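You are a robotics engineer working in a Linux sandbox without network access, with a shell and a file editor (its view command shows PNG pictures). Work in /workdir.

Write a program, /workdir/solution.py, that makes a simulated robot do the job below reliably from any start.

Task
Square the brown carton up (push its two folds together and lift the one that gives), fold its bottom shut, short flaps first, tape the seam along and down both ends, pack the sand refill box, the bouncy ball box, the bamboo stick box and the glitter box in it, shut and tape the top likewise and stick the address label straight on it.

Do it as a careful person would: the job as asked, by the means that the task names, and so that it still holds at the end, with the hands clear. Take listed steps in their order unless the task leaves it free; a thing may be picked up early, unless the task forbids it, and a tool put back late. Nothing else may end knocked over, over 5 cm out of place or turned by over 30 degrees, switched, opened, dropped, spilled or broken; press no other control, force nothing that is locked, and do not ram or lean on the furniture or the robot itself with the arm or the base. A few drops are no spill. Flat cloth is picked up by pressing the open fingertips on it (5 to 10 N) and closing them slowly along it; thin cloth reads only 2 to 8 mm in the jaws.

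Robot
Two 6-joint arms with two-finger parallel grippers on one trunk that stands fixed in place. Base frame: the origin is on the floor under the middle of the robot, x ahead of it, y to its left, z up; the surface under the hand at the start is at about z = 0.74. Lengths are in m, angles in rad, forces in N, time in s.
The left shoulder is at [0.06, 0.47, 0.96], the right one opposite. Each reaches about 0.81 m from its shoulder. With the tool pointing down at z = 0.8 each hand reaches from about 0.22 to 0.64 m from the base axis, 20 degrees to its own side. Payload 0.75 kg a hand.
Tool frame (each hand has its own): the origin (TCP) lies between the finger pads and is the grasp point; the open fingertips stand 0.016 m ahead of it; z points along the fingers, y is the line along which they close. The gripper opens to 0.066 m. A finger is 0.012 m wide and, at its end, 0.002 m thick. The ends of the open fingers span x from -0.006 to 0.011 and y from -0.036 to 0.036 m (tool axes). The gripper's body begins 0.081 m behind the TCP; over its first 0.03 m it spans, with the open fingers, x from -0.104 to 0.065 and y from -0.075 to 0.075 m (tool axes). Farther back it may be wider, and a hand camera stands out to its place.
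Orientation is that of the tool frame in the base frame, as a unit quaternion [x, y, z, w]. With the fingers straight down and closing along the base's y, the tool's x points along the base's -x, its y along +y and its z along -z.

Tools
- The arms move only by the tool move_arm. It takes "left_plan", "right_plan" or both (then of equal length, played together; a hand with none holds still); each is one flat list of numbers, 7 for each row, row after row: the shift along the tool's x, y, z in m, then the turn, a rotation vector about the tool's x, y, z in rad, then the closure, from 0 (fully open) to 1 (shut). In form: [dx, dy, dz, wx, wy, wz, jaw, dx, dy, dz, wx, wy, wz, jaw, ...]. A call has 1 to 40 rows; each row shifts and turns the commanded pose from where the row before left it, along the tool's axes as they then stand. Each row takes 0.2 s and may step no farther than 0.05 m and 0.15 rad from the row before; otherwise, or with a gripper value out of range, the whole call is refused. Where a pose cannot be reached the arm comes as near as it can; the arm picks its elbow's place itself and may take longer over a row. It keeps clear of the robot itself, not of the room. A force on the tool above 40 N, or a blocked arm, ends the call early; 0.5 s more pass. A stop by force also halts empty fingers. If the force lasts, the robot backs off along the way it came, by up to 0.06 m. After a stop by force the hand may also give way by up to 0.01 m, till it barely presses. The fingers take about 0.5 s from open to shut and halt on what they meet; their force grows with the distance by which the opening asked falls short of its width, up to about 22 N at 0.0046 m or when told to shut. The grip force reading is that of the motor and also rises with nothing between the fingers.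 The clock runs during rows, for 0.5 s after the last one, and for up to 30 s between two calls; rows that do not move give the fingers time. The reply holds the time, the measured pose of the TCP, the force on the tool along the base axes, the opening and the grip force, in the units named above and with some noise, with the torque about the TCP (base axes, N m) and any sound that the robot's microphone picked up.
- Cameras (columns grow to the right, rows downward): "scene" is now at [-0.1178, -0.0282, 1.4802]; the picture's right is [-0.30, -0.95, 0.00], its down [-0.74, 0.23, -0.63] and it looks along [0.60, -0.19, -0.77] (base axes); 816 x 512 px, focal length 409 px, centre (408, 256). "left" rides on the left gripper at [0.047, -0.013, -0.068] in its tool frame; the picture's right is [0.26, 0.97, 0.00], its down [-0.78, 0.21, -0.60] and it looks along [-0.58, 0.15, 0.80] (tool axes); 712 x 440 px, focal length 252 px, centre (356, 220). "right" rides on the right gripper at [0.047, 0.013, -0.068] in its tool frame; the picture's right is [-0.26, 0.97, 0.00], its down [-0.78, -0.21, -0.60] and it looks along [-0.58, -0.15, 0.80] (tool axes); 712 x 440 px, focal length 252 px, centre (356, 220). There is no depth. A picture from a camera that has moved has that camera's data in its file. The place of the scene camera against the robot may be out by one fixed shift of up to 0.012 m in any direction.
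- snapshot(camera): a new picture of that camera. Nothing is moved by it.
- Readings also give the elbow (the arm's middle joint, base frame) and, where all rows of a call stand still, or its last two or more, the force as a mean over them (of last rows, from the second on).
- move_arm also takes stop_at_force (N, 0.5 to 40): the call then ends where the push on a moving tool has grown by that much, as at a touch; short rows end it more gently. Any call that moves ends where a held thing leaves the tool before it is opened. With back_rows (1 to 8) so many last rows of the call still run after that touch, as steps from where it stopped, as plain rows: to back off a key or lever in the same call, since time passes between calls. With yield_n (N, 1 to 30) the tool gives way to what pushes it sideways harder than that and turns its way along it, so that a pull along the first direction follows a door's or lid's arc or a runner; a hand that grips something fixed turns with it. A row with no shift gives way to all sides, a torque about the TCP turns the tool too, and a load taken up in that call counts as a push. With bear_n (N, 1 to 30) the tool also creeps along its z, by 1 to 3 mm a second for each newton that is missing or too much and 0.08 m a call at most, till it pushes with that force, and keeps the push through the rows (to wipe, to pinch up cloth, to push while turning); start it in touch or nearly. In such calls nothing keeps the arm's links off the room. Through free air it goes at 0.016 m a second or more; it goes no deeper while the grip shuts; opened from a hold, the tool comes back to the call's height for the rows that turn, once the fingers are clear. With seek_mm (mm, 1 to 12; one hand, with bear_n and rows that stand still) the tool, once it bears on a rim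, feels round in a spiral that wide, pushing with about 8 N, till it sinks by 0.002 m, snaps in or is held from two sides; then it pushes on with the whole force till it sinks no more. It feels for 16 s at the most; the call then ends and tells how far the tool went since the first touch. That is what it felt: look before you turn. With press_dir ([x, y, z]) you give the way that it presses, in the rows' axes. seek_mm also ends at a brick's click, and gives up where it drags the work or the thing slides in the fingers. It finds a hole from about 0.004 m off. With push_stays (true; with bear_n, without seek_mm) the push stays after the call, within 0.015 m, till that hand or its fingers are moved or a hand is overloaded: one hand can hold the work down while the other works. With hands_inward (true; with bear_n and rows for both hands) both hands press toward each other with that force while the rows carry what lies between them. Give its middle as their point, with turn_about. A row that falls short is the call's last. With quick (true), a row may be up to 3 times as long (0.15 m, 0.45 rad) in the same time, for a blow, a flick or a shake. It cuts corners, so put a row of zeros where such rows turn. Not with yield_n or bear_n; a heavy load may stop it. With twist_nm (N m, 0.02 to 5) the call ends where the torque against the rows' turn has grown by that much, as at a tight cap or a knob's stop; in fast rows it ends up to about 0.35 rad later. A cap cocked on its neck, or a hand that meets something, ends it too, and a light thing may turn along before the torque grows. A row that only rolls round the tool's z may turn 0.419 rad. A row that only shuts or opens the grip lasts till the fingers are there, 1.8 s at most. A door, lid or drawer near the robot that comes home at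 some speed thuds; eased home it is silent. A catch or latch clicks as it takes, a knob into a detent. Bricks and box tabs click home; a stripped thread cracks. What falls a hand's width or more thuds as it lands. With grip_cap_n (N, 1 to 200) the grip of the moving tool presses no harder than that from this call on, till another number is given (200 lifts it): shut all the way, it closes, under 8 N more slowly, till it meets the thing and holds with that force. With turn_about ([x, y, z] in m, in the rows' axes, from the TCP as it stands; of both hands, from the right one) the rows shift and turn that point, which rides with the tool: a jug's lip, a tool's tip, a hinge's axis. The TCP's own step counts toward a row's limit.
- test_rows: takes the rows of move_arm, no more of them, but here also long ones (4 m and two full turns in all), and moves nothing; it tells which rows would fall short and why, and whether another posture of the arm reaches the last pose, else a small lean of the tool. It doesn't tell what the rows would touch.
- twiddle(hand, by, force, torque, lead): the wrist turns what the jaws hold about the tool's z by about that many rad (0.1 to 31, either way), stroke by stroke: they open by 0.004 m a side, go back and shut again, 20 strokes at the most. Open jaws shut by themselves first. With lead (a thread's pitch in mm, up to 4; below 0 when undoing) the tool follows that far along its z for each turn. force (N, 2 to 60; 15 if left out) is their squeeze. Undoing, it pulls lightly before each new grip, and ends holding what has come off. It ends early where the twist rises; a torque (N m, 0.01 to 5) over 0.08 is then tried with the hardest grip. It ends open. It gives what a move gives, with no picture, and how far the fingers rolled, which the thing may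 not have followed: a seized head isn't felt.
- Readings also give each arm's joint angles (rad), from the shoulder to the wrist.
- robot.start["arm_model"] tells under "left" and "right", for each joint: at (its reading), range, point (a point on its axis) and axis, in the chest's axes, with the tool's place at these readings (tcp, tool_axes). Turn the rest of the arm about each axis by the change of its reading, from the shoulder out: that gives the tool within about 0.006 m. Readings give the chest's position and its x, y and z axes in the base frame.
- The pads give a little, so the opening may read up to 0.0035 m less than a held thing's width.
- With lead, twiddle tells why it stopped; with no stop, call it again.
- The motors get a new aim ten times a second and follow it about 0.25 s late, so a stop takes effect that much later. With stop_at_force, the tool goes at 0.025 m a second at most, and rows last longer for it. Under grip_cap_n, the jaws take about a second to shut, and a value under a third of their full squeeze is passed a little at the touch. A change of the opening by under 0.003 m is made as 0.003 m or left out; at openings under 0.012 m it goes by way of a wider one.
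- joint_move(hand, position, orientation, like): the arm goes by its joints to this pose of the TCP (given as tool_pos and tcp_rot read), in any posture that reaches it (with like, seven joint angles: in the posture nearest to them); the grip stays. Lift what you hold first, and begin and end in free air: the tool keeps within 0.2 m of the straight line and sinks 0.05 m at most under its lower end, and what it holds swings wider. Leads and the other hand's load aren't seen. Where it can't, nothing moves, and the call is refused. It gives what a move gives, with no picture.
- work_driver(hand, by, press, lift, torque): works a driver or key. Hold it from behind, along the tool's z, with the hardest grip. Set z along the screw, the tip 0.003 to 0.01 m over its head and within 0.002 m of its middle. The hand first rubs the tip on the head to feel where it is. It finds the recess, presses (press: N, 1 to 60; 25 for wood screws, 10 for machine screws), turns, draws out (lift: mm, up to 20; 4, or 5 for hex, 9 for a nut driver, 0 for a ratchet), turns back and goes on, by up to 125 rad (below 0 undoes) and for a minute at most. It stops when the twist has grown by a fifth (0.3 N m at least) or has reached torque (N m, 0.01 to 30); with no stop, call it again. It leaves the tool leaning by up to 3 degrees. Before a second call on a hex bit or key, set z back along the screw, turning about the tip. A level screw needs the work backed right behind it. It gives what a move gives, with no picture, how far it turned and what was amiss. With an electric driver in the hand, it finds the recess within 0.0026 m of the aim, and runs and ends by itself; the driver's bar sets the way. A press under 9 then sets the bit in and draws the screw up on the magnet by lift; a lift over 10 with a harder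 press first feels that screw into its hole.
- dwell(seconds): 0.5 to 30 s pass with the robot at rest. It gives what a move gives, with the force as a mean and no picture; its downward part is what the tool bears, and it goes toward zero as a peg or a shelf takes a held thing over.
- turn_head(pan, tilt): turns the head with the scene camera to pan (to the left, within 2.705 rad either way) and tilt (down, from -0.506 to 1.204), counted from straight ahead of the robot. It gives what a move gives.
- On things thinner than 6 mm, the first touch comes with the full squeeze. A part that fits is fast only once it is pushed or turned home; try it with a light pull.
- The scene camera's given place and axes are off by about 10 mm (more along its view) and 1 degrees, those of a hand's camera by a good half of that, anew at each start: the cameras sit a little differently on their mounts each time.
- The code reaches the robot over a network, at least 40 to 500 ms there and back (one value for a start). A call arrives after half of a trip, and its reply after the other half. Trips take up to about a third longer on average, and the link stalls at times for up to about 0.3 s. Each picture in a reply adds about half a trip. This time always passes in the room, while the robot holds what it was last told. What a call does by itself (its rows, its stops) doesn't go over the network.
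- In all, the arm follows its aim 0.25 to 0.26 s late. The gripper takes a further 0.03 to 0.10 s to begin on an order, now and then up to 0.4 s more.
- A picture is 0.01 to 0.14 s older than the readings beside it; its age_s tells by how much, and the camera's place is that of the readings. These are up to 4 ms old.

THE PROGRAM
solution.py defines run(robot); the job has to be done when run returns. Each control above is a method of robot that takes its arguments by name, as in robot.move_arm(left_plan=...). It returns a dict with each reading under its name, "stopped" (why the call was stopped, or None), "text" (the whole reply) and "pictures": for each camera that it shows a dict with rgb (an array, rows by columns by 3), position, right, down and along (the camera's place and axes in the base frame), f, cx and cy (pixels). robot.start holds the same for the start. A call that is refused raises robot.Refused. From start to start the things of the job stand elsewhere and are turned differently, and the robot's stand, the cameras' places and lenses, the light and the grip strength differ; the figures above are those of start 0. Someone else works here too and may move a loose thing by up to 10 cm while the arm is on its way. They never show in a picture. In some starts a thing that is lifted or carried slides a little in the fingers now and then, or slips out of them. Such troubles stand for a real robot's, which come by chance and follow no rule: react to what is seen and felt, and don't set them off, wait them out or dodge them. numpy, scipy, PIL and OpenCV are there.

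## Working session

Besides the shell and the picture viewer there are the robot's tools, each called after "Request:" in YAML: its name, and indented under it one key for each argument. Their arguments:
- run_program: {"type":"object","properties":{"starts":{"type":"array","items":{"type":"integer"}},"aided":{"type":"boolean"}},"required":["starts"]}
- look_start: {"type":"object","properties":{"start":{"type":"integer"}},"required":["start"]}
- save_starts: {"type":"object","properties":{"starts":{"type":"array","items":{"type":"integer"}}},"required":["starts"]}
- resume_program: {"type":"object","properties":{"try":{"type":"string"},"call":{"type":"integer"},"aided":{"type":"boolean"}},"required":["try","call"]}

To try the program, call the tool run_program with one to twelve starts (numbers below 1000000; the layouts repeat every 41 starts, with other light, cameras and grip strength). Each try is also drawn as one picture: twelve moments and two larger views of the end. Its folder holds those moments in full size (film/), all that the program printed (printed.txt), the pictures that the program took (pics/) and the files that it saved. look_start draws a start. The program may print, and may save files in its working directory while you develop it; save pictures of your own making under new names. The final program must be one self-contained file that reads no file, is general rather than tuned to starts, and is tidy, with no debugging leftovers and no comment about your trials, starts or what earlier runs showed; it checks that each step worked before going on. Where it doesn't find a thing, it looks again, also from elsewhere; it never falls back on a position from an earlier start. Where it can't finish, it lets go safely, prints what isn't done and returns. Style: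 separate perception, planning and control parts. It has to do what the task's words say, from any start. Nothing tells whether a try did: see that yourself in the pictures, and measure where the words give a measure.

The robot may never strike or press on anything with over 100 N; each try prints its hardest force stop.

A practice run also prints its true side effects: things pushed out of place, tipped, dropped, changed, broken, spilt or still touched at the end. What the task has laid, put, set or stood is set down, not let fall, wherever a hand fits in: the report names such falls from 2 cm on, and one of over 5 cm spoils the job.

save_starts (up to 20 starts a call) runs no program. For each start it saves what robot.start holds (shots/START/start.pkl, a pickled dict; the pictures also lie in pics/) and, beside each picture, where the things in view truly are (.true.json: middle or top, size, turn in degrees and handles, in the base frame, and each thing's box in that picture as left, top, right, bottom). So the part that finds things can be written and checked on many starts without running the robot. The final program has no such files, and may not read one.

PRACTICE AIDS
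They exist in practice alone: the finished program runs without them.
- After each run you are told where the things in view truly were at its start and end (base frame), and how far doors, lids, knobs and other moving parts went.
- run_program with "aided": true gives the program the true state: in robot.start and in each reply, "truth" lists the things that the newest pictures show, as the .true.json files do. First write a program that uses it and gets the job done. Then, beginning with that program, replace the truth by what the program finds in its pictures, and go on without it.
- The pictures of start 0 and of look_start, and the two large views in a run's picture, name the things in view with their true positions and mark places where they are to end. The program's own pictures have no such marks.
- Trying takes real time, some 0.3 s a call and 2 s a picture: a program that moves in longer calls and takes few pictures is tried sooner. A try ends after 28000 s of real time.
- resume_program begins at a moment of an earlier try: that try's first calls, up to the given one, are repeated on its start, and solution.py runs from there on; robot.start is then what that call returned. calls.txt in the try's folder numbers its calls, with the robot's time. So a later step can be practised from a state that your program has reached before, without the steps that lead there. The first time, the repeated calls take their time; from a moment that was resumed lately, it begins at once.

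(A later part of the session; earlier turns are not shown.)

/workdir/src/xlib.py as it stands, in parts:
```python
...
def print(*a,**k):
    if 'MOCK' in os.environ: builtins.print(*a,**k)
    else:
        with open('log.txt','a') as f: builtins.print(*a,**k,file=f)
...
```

View /workdir/v/a.png

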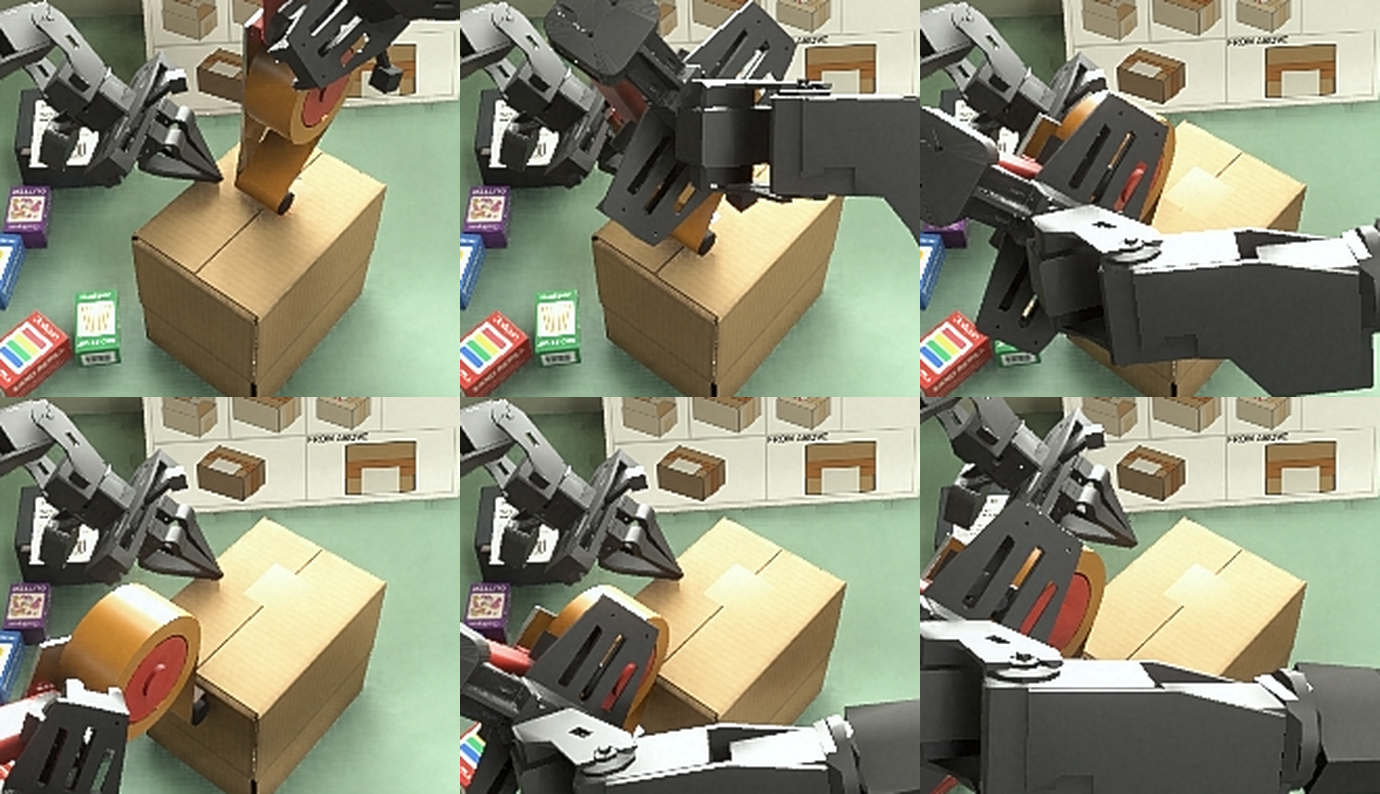

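```bash
cd /workdir && python3 - <<'E'
from PIL import Image
import glob
f=sorted(glob.glob('runs/037_start12/pics/*left.png')); print(f)
s=sorted(glob.glob('runs/037_start12/pics/*scene.png'))
ims=[Image.open(x) for x in f[-2:]]+[Image.open(s[i]).crop((370,215,500,295)).resize((712,440),Image.LANCZOS) for i in (-11,-3)]
W=Image.new('RGB',(1424,880))
for i,m in enumerate(ims): W.paste(m,((i%2)*712,(i//2)*440))
W.save('v/a.png')
E
ls runs/037_start12; grep -n "" runs/037_start12/calls.txt | sed -n 215,262p | tr '\n' ';'
```

```text
['runs/037_start12/pics/277_left.png', 'runs/037_start12/pics/288_left.png', 'runs/037_start12/pics/305_left.png']
arms.pkl
calls.txt
film
film.png
log.txt
pics
printed.txt
solution.py
215:215 341.8 s snapshot;216:216 342.9 s move_arm;217:217 342.9 s snapshot;218:218 344.8 s move_arm;219:219 344.9 s snapshot;220:220 346.5 s move_arm;221:221 346.6 s snapshot;222:222 350.4 s move_arm;223:223 350.5 s snapshot;224:224 350.6 s snapshot;225:225 352.8 s move_arm;226:226 352.9 s snapshot;227:227 355.6 s move_arm;228:228 355.7 s snapshot;229:229 355.8 s snapshot;230:230 357.0 s move_arm;231:231 357.1 s snapshot;232:232 357.3 s snapshot;233:233 366.2 s move_arm;234:234 367.8 s move_arm;235:235 367.9 s snapshot;236:236 370.5 s move_arm;237:237 370.6 s snapshot;238:238 373.5 s move_arm;239:239 373.5 s snapshot;240:240 376.6 s move_arm;241:241 376.7 s snapshot;242:242 376.8 s snapshot;243:243 382.1 s move_arm;244:244 382.2 s snapshot;245:245 383.8 s move_arm;246:246 383.9 s snapshot;247:247 385.6 s move_arm;248:248 385.7 s snapshot;249:249 387.6 s move_arm;250:250 387.7 s snapshot;251:251 389.5 s move_arm;252:252 389.6 s snapshot;253:253 391.9 s move_arm;254:254 391.9 s snapshot;255:255 393.3 s move_arm;256:256 393.4 s snapshot;257:257 394.8 s move_arm;258:258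 394.9 s snapshot;259:259 395.0 s snapshot;
```

View /workdir/v/a.png

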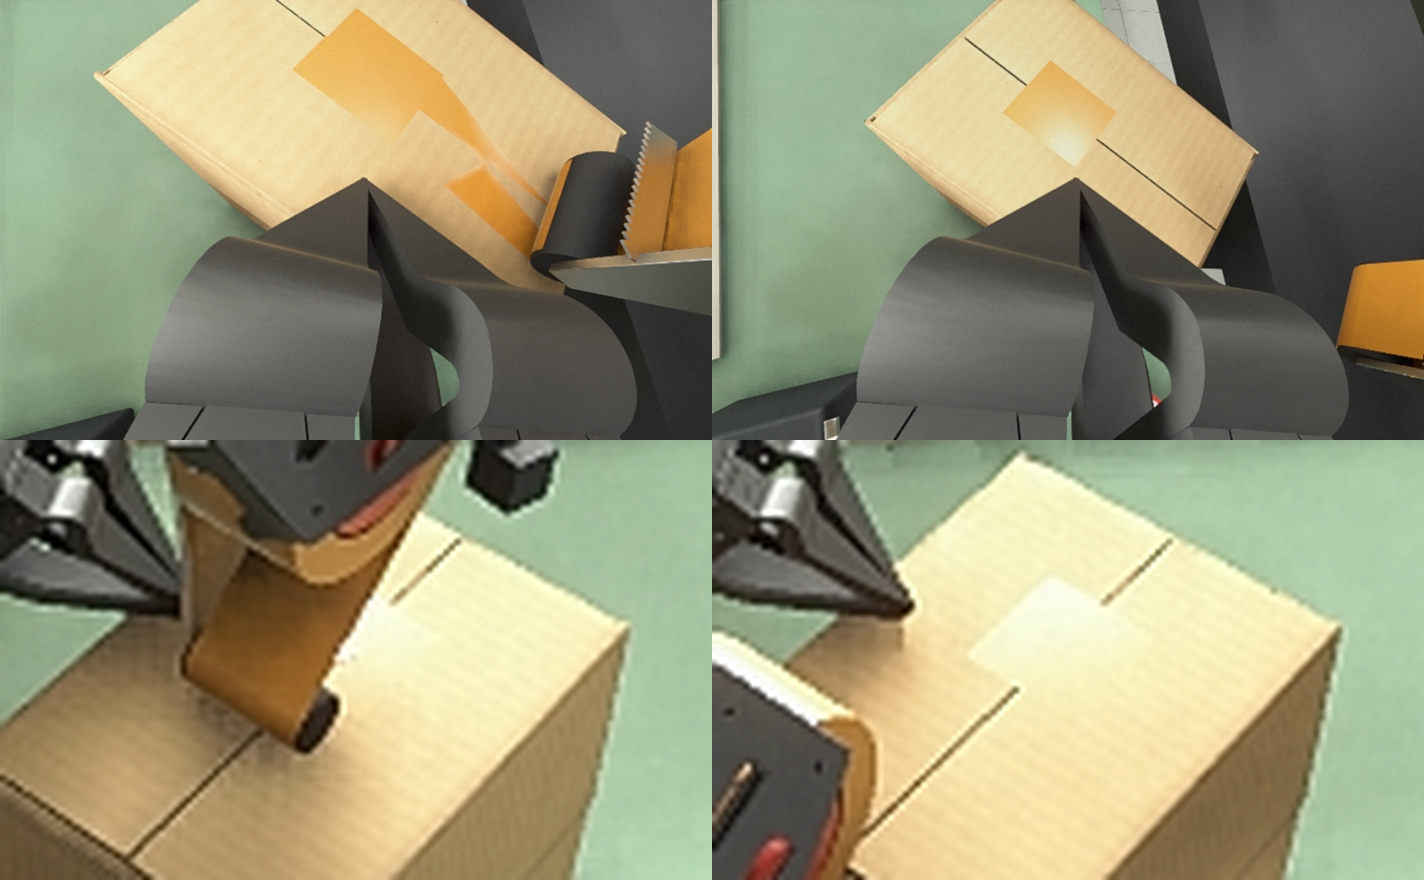

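```bash
cd /workdir && ls && wc -l src/*.py
```

```text
an1.py
an2.py
an3.py
an4.py
an5.py
an6.py
an7.py
an8.py
arms.pkl
bx.sh
cam.py
last.py
lg.sh
mock.py
mont.py
pics
runs
shots
solution.py
src
start0
tp.py
v
  257 src/ctl.py
  139 src/kin.py
  108 src/plan.py
   57 src/x0.py
   21 src/x1.py
   14 src/x10.py
    9 src/x11.py
    5 src/x12.py
   21 src/x13.py
   17 src/x14.py
   11 src/x15.py
   15 src/x16.py
   19 src/x1b.py
   29 src/x2.py
   45 src/x3.py
   11 src/x4.py
   15 src/x5.py
   21 src/x6.py
   18 src/x7.py
   47 src/x8.py
   44 src/x9.py
  247 src/xlib.py
 1170 total
```

```bash
cd /workdir && cat src/kin.py src/ctl.py
```

```text
import numpy as np
from scipy.spatial.transform import Rotation

# ---------------------------------------------------------------- geometry

EX, EY, EZ = np.eye(3)
rad, deg = np.radians, np.degrees


def vec(*v):
    return np.array(v, float)


def unit(v):
    v = np.asarray(v, float)
    return v / np.linalg.norm(v)


def turn(w):
    """Rotation matrix of a rotation vector."""
    return Rotation.from_rotvec(w).as_matrix()


def turn_of(R):
    """Rotation vector of a rotation matrix."""
    return Rotation.from_matrix(R).as_rotvec()


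def rot_x(a):
    c, s = np.cos(a), np.sin(a)
    return np.array([[1, 0, 0], [0, c, -s], [0, s, c]])


def rot_y(a):
    c, s = np.cos(a), np.sin(a)
    return np.array([[c, 0, s], [0, 1, 0], [-s, 0, c]])


def rot_z(a):
    c, s = np.cos(a), np.sin(a)
    return np.array([[c, -s, 0], [s, c, 0], [0, 0, 1]])


def wrap(a, period=2 * np.pi):
    return (a + period / 2) % period - period / 2


def pose(p=(0, 0, 0), R=None):
    T = np.eye(4)
    T[:3, 3] = p
    if R is not None:
        T[:3, :3] = R
    return T


def inv(T):
    return pose(-T[:3, :3].T @ T[:3, 3], T[:3, :3].T)


def apply(T, points):
    return np.asarray(points, float) @ T[:3, :3].T + T[:3, 3]


def shifted(T, d):
    return pose(T[:3, 3] + d, T[:3, :3])


def axes(z, y):
    """Tool axes with the fingers along z, closing as nearly as possible along y."""
    z = unit(z)
    y = unit(np.asarray(y, float) - z * np.dot(y, z))
    return np.column_stack([np.cross(y, z), y, z])


def blend(A, B, s):
    R = A[:3, :3] @ turn(s * turn_of(A[:3, :3].T @ B[:3, :3]))
    return pose(A[:3, 3] + s * (B[:3, 3] - A[:3, 3]), R)


def gap(A, B):
    """Distance and angle between two poses."""
    c = (np.trace(A[:3, :3].T @ B[:3, :3]) - 1) / 2
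    return np.linalg.norm(B[:3, 3] - A[:3, 3]), np.arccos(np.clip(c, -1, 1))


# -------------------------------------------------------------- kinematics

SHOULDER = {"left": vec(0.06, 0.47, 0.96), "right": vec(0.06, -0.47, 0.96)}
JOINT_SIGN = {"left": vec(-1, 1, 1, -1, 1, -1), "right": np.ones(6)}
JOINT_LOW = vec(-3.05, -1.81, 0.04, -3.05, -1.83, -3.05)
JOINT_HIGH = vec(3.05, 1.22, 3.10, 3.05, 2.19, 3.05)
UPPER_ARM, FOREARM, HAND = vec(0.05955, 0, 0.3), 0.3, 0.1997
FLANGE = np.array([[0.0, 0, 1], [0, 1, 0], [-1, 0, 0]])


def joints_of(reading, hand):
    return np.delete(np.array(reading[hand + "_joint angles"], float), 2) * JOINT_SIGN[hand]


def chain(hand, q):
    """Tool pose, elbow, wrist and the six joint axes for joint angles q."""
    R1 = rot_z(q[0])
    R2 = R1 @ rot_y(q[1])
    elbow = SHOULDER[hand] + R2 @ UPPER_ARM
    R3 = R2 @ rot_y(q[2] - np.pi / 2)
    wrist = elbow + FOREARM * R3[:, 0]
    R4 = R3 @ rot_x(q[3])
    R5 = R4 @ rot_y(q[4])
    T = pose(wrist + HAND * R5[:, 0], R5 @ rot_x(q[5]) @ FLANGE)
    return T, elbow, wrist, np.array([EZ, R1[:, 1], R1[:, 1], R3[:, 0], R4[:, 1], R5[:, 0]])


def forward(hand, q):
    return chain(hand, q)[0]


def postures(hand, T, margin=0.03):
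    """All elbow-up joint solutions for a tool pose that keep within the joints' ranges."""
    w = T[:3, 3] - HAND * T[:3, 2] - SHOULDER[hand]
    upper, r, d = np.linalg.norm(UPPER_ARM), np.hypot(w[0], w[1]), np.linalg.norm(w)
    if not 0.1 < d < upper + FOREARM - 0.002:
        return []
    lean = np.arctan2(UPPER_ARM[0], UPPER_ARM[2])
    at_shoulder = np.arccos((upper ** 2 + d ** 2 - FOREARM ** 2) / (2 * upper * d))
    at_elbow = np.arccos((upper ** 2 + FOREARM ** 2 - d ** 2) / (2 * upper * FOREARM))
    arm = [np.arctan2(w[1], w[0]), np.arctan2(r, w[2]) - at_shoulder - lean, np.pi - at_elbow + lean]
    M = (rot_z(arm[0]) @ rot_y(arm[1] + arm[2] - np.pi / 2)).T @ T[:3, :3] @ FLANGE.T
    found = []
    for s in (1, -1):
        q = vec(*arm, np.arctan2(s * M[1, 0], -s * M[2, 0]), s * np.arccos(np.clip(M[0, 0], -1, 1)),
                np.arctan2(s * M[0, 1], s * M[0, 2]))
        if np.all(q > JOINT_LOW + margin) and np.all(q < JOINT_HIGH - margin):
            found.append(q)
    return found


def inverse(hand, T, near, margin=0.03):
    """The joint solution nearest to `near`, or None."""
    return min(postures(hand, T, margin), key=lambda q: np.abs(q - near).sum(), default=None)


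# ----------------------------------------------------------------- control

HANDS = ("left", "right")
ROW_SHIFT, ROW_TURN, ROWS_PER_CALL = 0.048, 0.145, 40
JAW_SPAN = 0.066
TIP = 0.016


class Trouble(Exception):
    """A step cannot be done as planned."""


def read_pose(reading, hand):
    return pose(reading[hand + "_tool_pos"], Rotation.from_quat(reading[hand + "_tcp_rot"]).as_matrix())


def steps(A, B, shift=0.03, angle=0.12):
    """Poses on the straight way from A to B, A left out."""
    d, a = gap(A, B)
    n = int(max(1, np.ceil(d / shift), np.ceil(a / angle)))
    return [blend(A, B, (i + 1) / n) for i in range(n)]


class Arm:
    """One arm: its calibration, and the lead that its commands need to make up for joint friction."""

    def __init__(self, hand, reading):
        self.hand = hand
        self.offset = np.zeros(6)
        self.command = read_pose(reading, hand)
        self.aim = joints_of(reading, hand)
        self.side = np.zeros(6)
        self.bias = np.zeros(6)
        self.load = None
        self.jaw = 0.0 if reading[hand + "_opening"] > 0.06 else 1.0

    def lag(self, q, side):
        """Reading minus command of each joint when it has last moved to the given side."""
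        T, elbow, wrist, _ = chain(self.hand, q)
        out = rot_z(q[0])[:, 0]
        moment = 9.81 * out @ (0.775 * elbow + 1.125 * wrist + 0.07 * T[:3, 2] - 1.9 * SHOULDER[self.hand])
        rising = vec(-3.5, -18 + 1.2 * moment, -10, -1, 0, -4)
        falling = vec(2.5, 4.3 * moment - 1, 4.5, 7, 9, 3.5)
        return 0.0005 * ((1 + side) * rising + (1 - side) * falling) + self.bias

    def lead(self, q):
        """The pose to command so that the joints truly come to q."""
        self.side = np.clip(self.side + (q - self.aim) / 0.002, -1, 1)
        self.aim = q
        return forward(self.hand, q - self.offset - self.lag(q, self.side))


class Rig:
    """Both arms, moved by true poses in the base frame."""

    def __init__(self, robot):
        self.robot = robot
        self.reading = robot.start if "left_tool_pos" in robot.start else robot.dwell(seconds=0.5)
        self.arms = {h: Arm(h, self.reading) for h in HANDS}

    def joints(self, hand):
        return joints_of(self.reading, hand) + self.arms[hand].offset

    def pose(self, hand):
        """Where the tool truly is."""
        q = joints_of(self.reading, hand)
        return read_pose(self.reading, hand) @ inv(forward(hand, q)) @ forward(hand, self.joints(hand))

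    def aim(self, hand):
        """Where the tool was last sent."""
        return forward(hand, self.arms[hand].aim)

    def force(self, hand):
        return np.array(self.reading[hand + "_force"])

    def opening(self, hand):
        return self.reading[hand + "_opening"]

    def set_offset(self, hand, offset):
        arm = self.arms[hand]
        arm.aim, arm.offset = arm.aim + offset - arm.offset, np.array(offset)

    def solve(self, hand, poses, start=None):
        """Joint angles along a run of poses."""
        q, out = self.arms[hand].aim if start is None else start, []
        for T in poses:
            q = inverse(hand, T, q, margin=0.0)
            if q is None:
                raise Trouble(f"the {hand} hand cannot reach {np.round(T[:3, 3], 2)}")
            out.append(q)
        return out

    def line(self, hand, *poses, shift=0.03, angle=0.12):
        """Joint angles along straight lines through the poses."""
        ends = [self.aim(hand), *poses]
        return self.solve(hand, [T for A, B in zip(ends, ends[1:]) for T in steps(A, B, shift, angle)])

    def sweep(self, hand, *targets, start=None):
        """Joint angles along straight lines in joint space through the targets (poses or joint angles)."""
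        q, out = self.arms[hand].aim if start is None else start, []
        for target in targets:
            goal = target if np.ndim(target) == 1 else self.solve(hand, [target], q)[0]
            if np.abs(goal - q).max() < 1e-4 and out:
                continue
            fine = [forward(hand, q + (goal - q) * s) for s in np.linspace(0, 1, 13)]
            widest = np.max([gap(A, B) for A, B in zip(fine, fine[1:])], axis=0) * 12
            n = int(np.ceil(max(widest[0] / 0.042, widest[1] / 0.135, np.abs(goal - q).max() / 0.2, 1)))
            out += [q + (goal - q) * (i + 1) / n for i in range(n)]
            q = goal
        return out

    def play(self, left=None, right=None, **options):
        """Run joint paths, both together. Returns why the run was stopped, or None."""
        paths = {h: list(p) for h, p in zip(HANDS, (left, right)) if p is not None}
        n = max(map(len, paths.values()))
        last, rows = {h: self.arms[h].command for h in paths}, []
        for i in range(n):
            goal = {h: self.arms[h].lead(p[min(i, len(p) - 1)]) for h, p in paths.items()}
            parts = max(len(steps(last[h], goal[h], ROW_SHIFT, ROW_TURN)) for h in paths)
            rows += [{h: blend(last[h], goal[h], (k + 1) / parts) for h in paths} for k in range(parts)]
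            last = goal
        for i in range(0, len(rows), ROWS_PER_CALL):
            stopped = self._call(rows[i:i + ROWS_PER_CALL], options)
            if stopped:
                return stopped
        return None

    def _call(self, rows, options):
        plans, began = {}, {h: self.arms[h].command for h in rows[0]}
        for hand in began:
            arm, plan = self.arms[hand], []
            for row in rows:
                step = inv(arm.command) @ row[hand]
                plan += [*step[:3, 3], *turn_of(step[:3, :3]), arm.jaw]
                arm.command = row[hand]
            plans[hand + "_plan"] = [float(v) for v in plan]
        self.reading = self.robot.move_arm(**plans, **options)
        stopped = self.reading["stopped"]
        behind = np.max([gap(read_pose(self.reading, h), self.arms[h].command) for h in began], axis=0)
        if not stopped and (behind[0] > 0.07 or behind[1] > 0.25):
            stopped = "the arm fell short"
        if stopped:
            for hand in began:
                self._resume(hand, [began[hand]] + [row[hand] for row in rows], "row's line" in stopped)
        return stopped

    def _resume(self, hand, way, on_the_way):
        """Take up the command where a stop has left it."""
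        arm, at = self.arms[hand], read_pose(self.reading, hand)
        arm.command = at
        if on_the_way:
            fine = [blend(A, B, s) for A, B in zip(way, way[1:]) for s in np.linspace(0, 1, 11)]
            arm.command = min(fine, key=lambda T: np.dot(gap(T, at), (1, 0.05)))
        arm.aim, arm.side = self.joints(hand), np.zeros(6)

    def go(self, left=None, right=None, shift=0.03, angle=0.12, **options):
        """Move in straight lines; both hands arrive together."""
        goals = {h: T for h, T in zip(HANDS, (left, right)) if T is not None}
        n = max(len(steps(self.aim(h), T, shift, angle)) for h, T in goals.items())
        paths = {h: self.solve(h, [blend(self.aim(h), T, (i + 1) / n) for i in range(n)]) for h, T in goals.items()}
        return self.play(**paths, **options)

    def swing(self, left=None, right=None):
        return self.play(**{h: self.sweep(h, T) for h, T in zip(HANDS, (left, right)) if T is not None})

    def travel(self, blocks, left=None, right=None):
        """Take the arms to the given joint angles by ways that keep clear of the obstacles and of each other."""
        goals = {h: q for h, q in zip(HANDS, (left, right)) if q is not None}
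        now, failure = {h: self.arms[h].aim for h in HANDS}, None
        for order in (list(goals), list(goals)[::-1]):
            stand, ways = dict(now), {}
            try:
                for hand in order:
                    other = HANDS[hand == "left"]
                    ways[hand] = free_way(hand, now[hand], goals[hand], blocks,
                                          arm_balls(other, stand[other], self.arms[other].load), self.arms[hand].load)
                    stand[hand] = goals[hand]
                break
            except Trouble as why:
                ways, failure = None, why
        if ways is None:
            raise failure
        if len(ways) == 2 and all(now[h][4] * goals[h][4] > 0 for h in HANDS):
            paths = {h: self.sweep(h, *ways[h][1:]) for h in HANDS}
            together = [[arm_balls(h, paths[h][min(i, len(paths[h]) - 1)], self.arms[h].load) for h in HANDS]
                        for i in range(max(map(len, paths.values())))]
            if min(separation(*pair) for pair in together) > min(0.03, separation(*together[-1]) - 0.005):
                return self._unhindered(self.play(**paths))
        for hand, corners in ways.items():
            if corners[0][4] * corners[-1][4] < 0:
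                self._unhindered(self.play(**{hand: self.sweep(hand, *corners[1:3])}))
                self.jump(hand, corners[3])
                corners = corners[3:]
            self._unhindered(self.play(**{hand: self.sweep(hand, *corners[1:])}))

    @staticmethod
    def _unhindered(stopped):
        if stopped:
            raise Trouble("an arm was stopped on its way")

    def prepare(self, blocks, left=None, right=None):
        """Travel to the first of each hand's poses, in a posture from which it can follow the others."""
        goals = {}
        for hand, poses in zip(HANDS, (left, right)):
            if poses is not None:
                goals[hand] = best_start(hand, poses, self.arms[hand].aim)[1]
                if goals[hand] is None:
                    raise Trouble(f"the {hand} hand cannot work at {np.round(poses[0][:3, 3], 2)}")
        self.travel(blocks, **goals)

    def jump(self, hand, q):
        """Let the robot take the arm by its joints to q, also into another posture."""
        arm = self.arms[hand]
        before, T = (arm.aim, arm.side), arm.lead(q)
        like = np.insert((q - arm.offset) * JOINT_SIGN[hand], 2, 0.0)
        try:
            self.reading = self.robot.joint_move(hand=hand, position=T[:3, 3].tolist(), like=like.tolist(),
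                                                 orientation=Rotation.from_matrix(T[:3, :3]).as_quat().tolist())
        except self.robot.Refused as why:
            arm.aim, arm.side = before
            raise Trouble(f"the {hand} arm cannot change its posture: {why}")
        arm.command = T

    def settle(self, *hands, within=0.0015, tries=2):
        """In free air, bring the hands onto their aims and learn what the joints lag."""
        for _ in range(tries):
            paths = {}
            for hand in hands:
                arm, q = self.arms[hand], self.joints(hand)
                if np.dot(gap(self.pose(hand), self.aim(hand)), (1, 0.05)) > within:
                    miss = arm.aim - q
                    arm.bias = np.clip(arm.bias - 0.7 * miss * (np.abs(arm.side) > 0.9), -0.012, 0.012)
                    arm.side = np.where(np.abs(miss) > 0.0015, np.sign(miss), arm.side)
                    paths[hand] = [arm.aim]
            if not paths:
                return
            self.play(**paths)

    def grip(self, left=None, right=None, **options):
        """Set the fingers' opening in m and wait for them."""
        paths = {}
        for hand, width in zip(HANDS, (left, right)):
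            if width is not None:
                self.set_jaw(hand, width)
                paths[hand] = [self.arms[hand].aim] * 2
        return self.play(**paths, **options)

    def set_jaw(self, hand, width):
        """Set the fingers' opening in m for the next move."""
        self.arms[hand].jaw = float(np.clip(1 - width / JAW_SPAN, 0, 1))


def tip_at(p, R):
    """Tool pose that has the fingertips at p."""
    return pose(np.asarray(p, float) - TIP * R[:, 2], R)
```

```bash
cd /workdir && cat src/plan.py
```

```text
# ---------------------------------------------------------- motion planning

HAND_BALLS = np.array(
    [[0, s * y, z, r] for s in (1, -1) for y, z, r in ((0.033, 0.012, 0.005), (0.04, -0.03, 0.018), (0.055, -0.10, 0.024))]
    + [[0, 0, 0.012, 0.005], [0, 0, -0.105, 0.03], [0, 0, -0.15, 0.036], [0, 0, -0.2, 0.045],
       [0.05, 0, -0.08, 0.018], [-0.05, 0, -0.105, 0.022], [-0.082, 0, -0.11, 0.028]])
SINGULAR = 0.22


def block(frame, low, high):
    """A box-shaped obstacle, given by two corners in a frame."""
    low, high = np.array(low, float), np.array(high, float)
    return inv(frame @ pose((low + high) / 2)), (high - low) / 2


PLATFORM = block(np.eye(4), (-0.5, -0.7, 0), (0.195, 0.7, 0.835))


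def arm_balls(hand, q, load=None):
    """Balls (x, y, z, radius) that cover hand, forearm and what the hand holds."""
    T, elbow, wrist, _ = chain(hand, q)
    own = HAND_BALLS if load is None else np.vstack([HAND_BALLS, load])
    forearm = [[*(wrist + (elbow - wrist) * s), 0.04] for s in (0.25, 0.5, 0.75, 1)]
    return np.vstack([np.column_stack([apply(T, own[:, :3]), own[:, 3]]), forearm])


def clearance(balls, blocks):
    """The least distance between balls and obstacles."""
    least = np.inf
    for into, half in blocks:
        out = np.abs(apply(into, balls[:, :3])) - half
        distance = np.linalg.norm(np.maximum(out, 0), axis=1) + np.minimum(out.max(axis=1), 0)
        least = min(least, (distance - balls[:, 3]).min())
    return least


def separation(a, b):
    return (np.linalg.norm(a[:, None, :3] - b[None, :, :3], axis=2) - a[:, None, 3] - b[None, :, 3]).min()


def ease(q):
    """How far (rad) a posture keeps from the joints' ends, the stretched elbow and the straight wrist."""
    return min((q - JOINT_LOW).min(), (JOINT_HIGH - q).min(), abs(q[4]) - SINGULAR + 0.05, (q[2] - 0.33) / 2)


def follow(hand, poses, q):
    """Joint angles along straight lines through the poses, beginning at q; None if the arm cannot follow."""
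    way = [q]
    for T in (T for A, B in zip(poses, poses[1:]) for T in steps(A, B)):
        q = inverse(hand, T, way[-1])
        if q is None or np.abs(q - way[-1]).max() > 0.7 or q[4] * way[-1][4] < 0:
            return None
        way.append(q)
    return way


def best_start(hand, poses, near):
    """Merit and first joint angles of the best posture for a run of poses; (-inf, None) if there is none."""
    best = (-np.inf, None)
    for q in postures(hand, poses[0]):
        way = follow(hand, poses, q)
        if way is not None and min(map(ease, way)) > 0:
            merit = min(min(map(ease, way)), 0.25) - 0.01 * np.abs(q - near).sum() - 0.03 * (q[4] * near[4] < 0)
            best = max(best, (merit, q), key=lambda b: b[0])
    return best


def between(corners, step=0.07):
    """Joint angles along straight lines in joint space."""
    return [corners[0]] + [a + (b - a) * s for a, b in zip(corners, corners[1:])
                           for s in np.linspace(0, 1, 2 + int(np.abs(b - a).max() / step))[1:]]


def free_way(hand, start, goal, blocks, other, load=None, wanted=0.025):
    """Corners of a joint path that keeps clear of the obstacles and of the other arm's balls."""
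    def room(q):
        balls = arm_balls(hand, q, load)
        return min(clearance(balls, blocks), separation(balls, other) - 0.01)

    def raised(q, by):
        return np.clip(q + by * vec(0, -1, 0.25, 0, 0, 0), JOINT_LOW + 0.05, JOINT_HIGH - 0.05)

    def risen(q, by):
        way = follow(hand, [forward(hand, q), shifted(forward(hand, q), by * EZ)], q)
        return way[-1] if way and ease(way[-1]) > 0 else raised(q, 2.2 * by)

    ends = room(start), room(goal)
    lifts = sorted(((a, b, c) for a in (0, 0.06, 0.14) for b in (0, 0.06, 0.14) for c in (0, 0.3, 0.7)),
                   key=lambda k: k[0] + k[1] + 0.4 * k[2])
    best = (-np.inf, None)
    for a, b, c in lifts:
        first, last = risen(start, a), risen(goal, b)
        middle = [raised((first + last) / 2, c)]
        if start[4] * goal[4] < 0:
            middle = [np.r_[middle[0][:4], (SINGULAR + 0.05) * np.sign(q[4]), middle[0][5]] for q in (start, goal)]
        corners = [start, first, *middle, last, goal]
        way = np.array(between(corners))
        moved = [np.abs(way - q).max(axis=1) for q in (start, goal)]
        needed = np.minimum(wanted, np.minimum(ends[0] + 0.04 * moved[0], ends[1] + 0.04 * moved[1]) - 0.004)
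        spare = min(room(q) - n for q, n in zip(way, needed))
        best = max(best, (spare, corners), key=lambda k: k[0])
        if spare >= 0:
            break
    if best[0] < -0.025:
        raise Trouble(f"there is no free way for the {hand} arm")
    return best[1]
```

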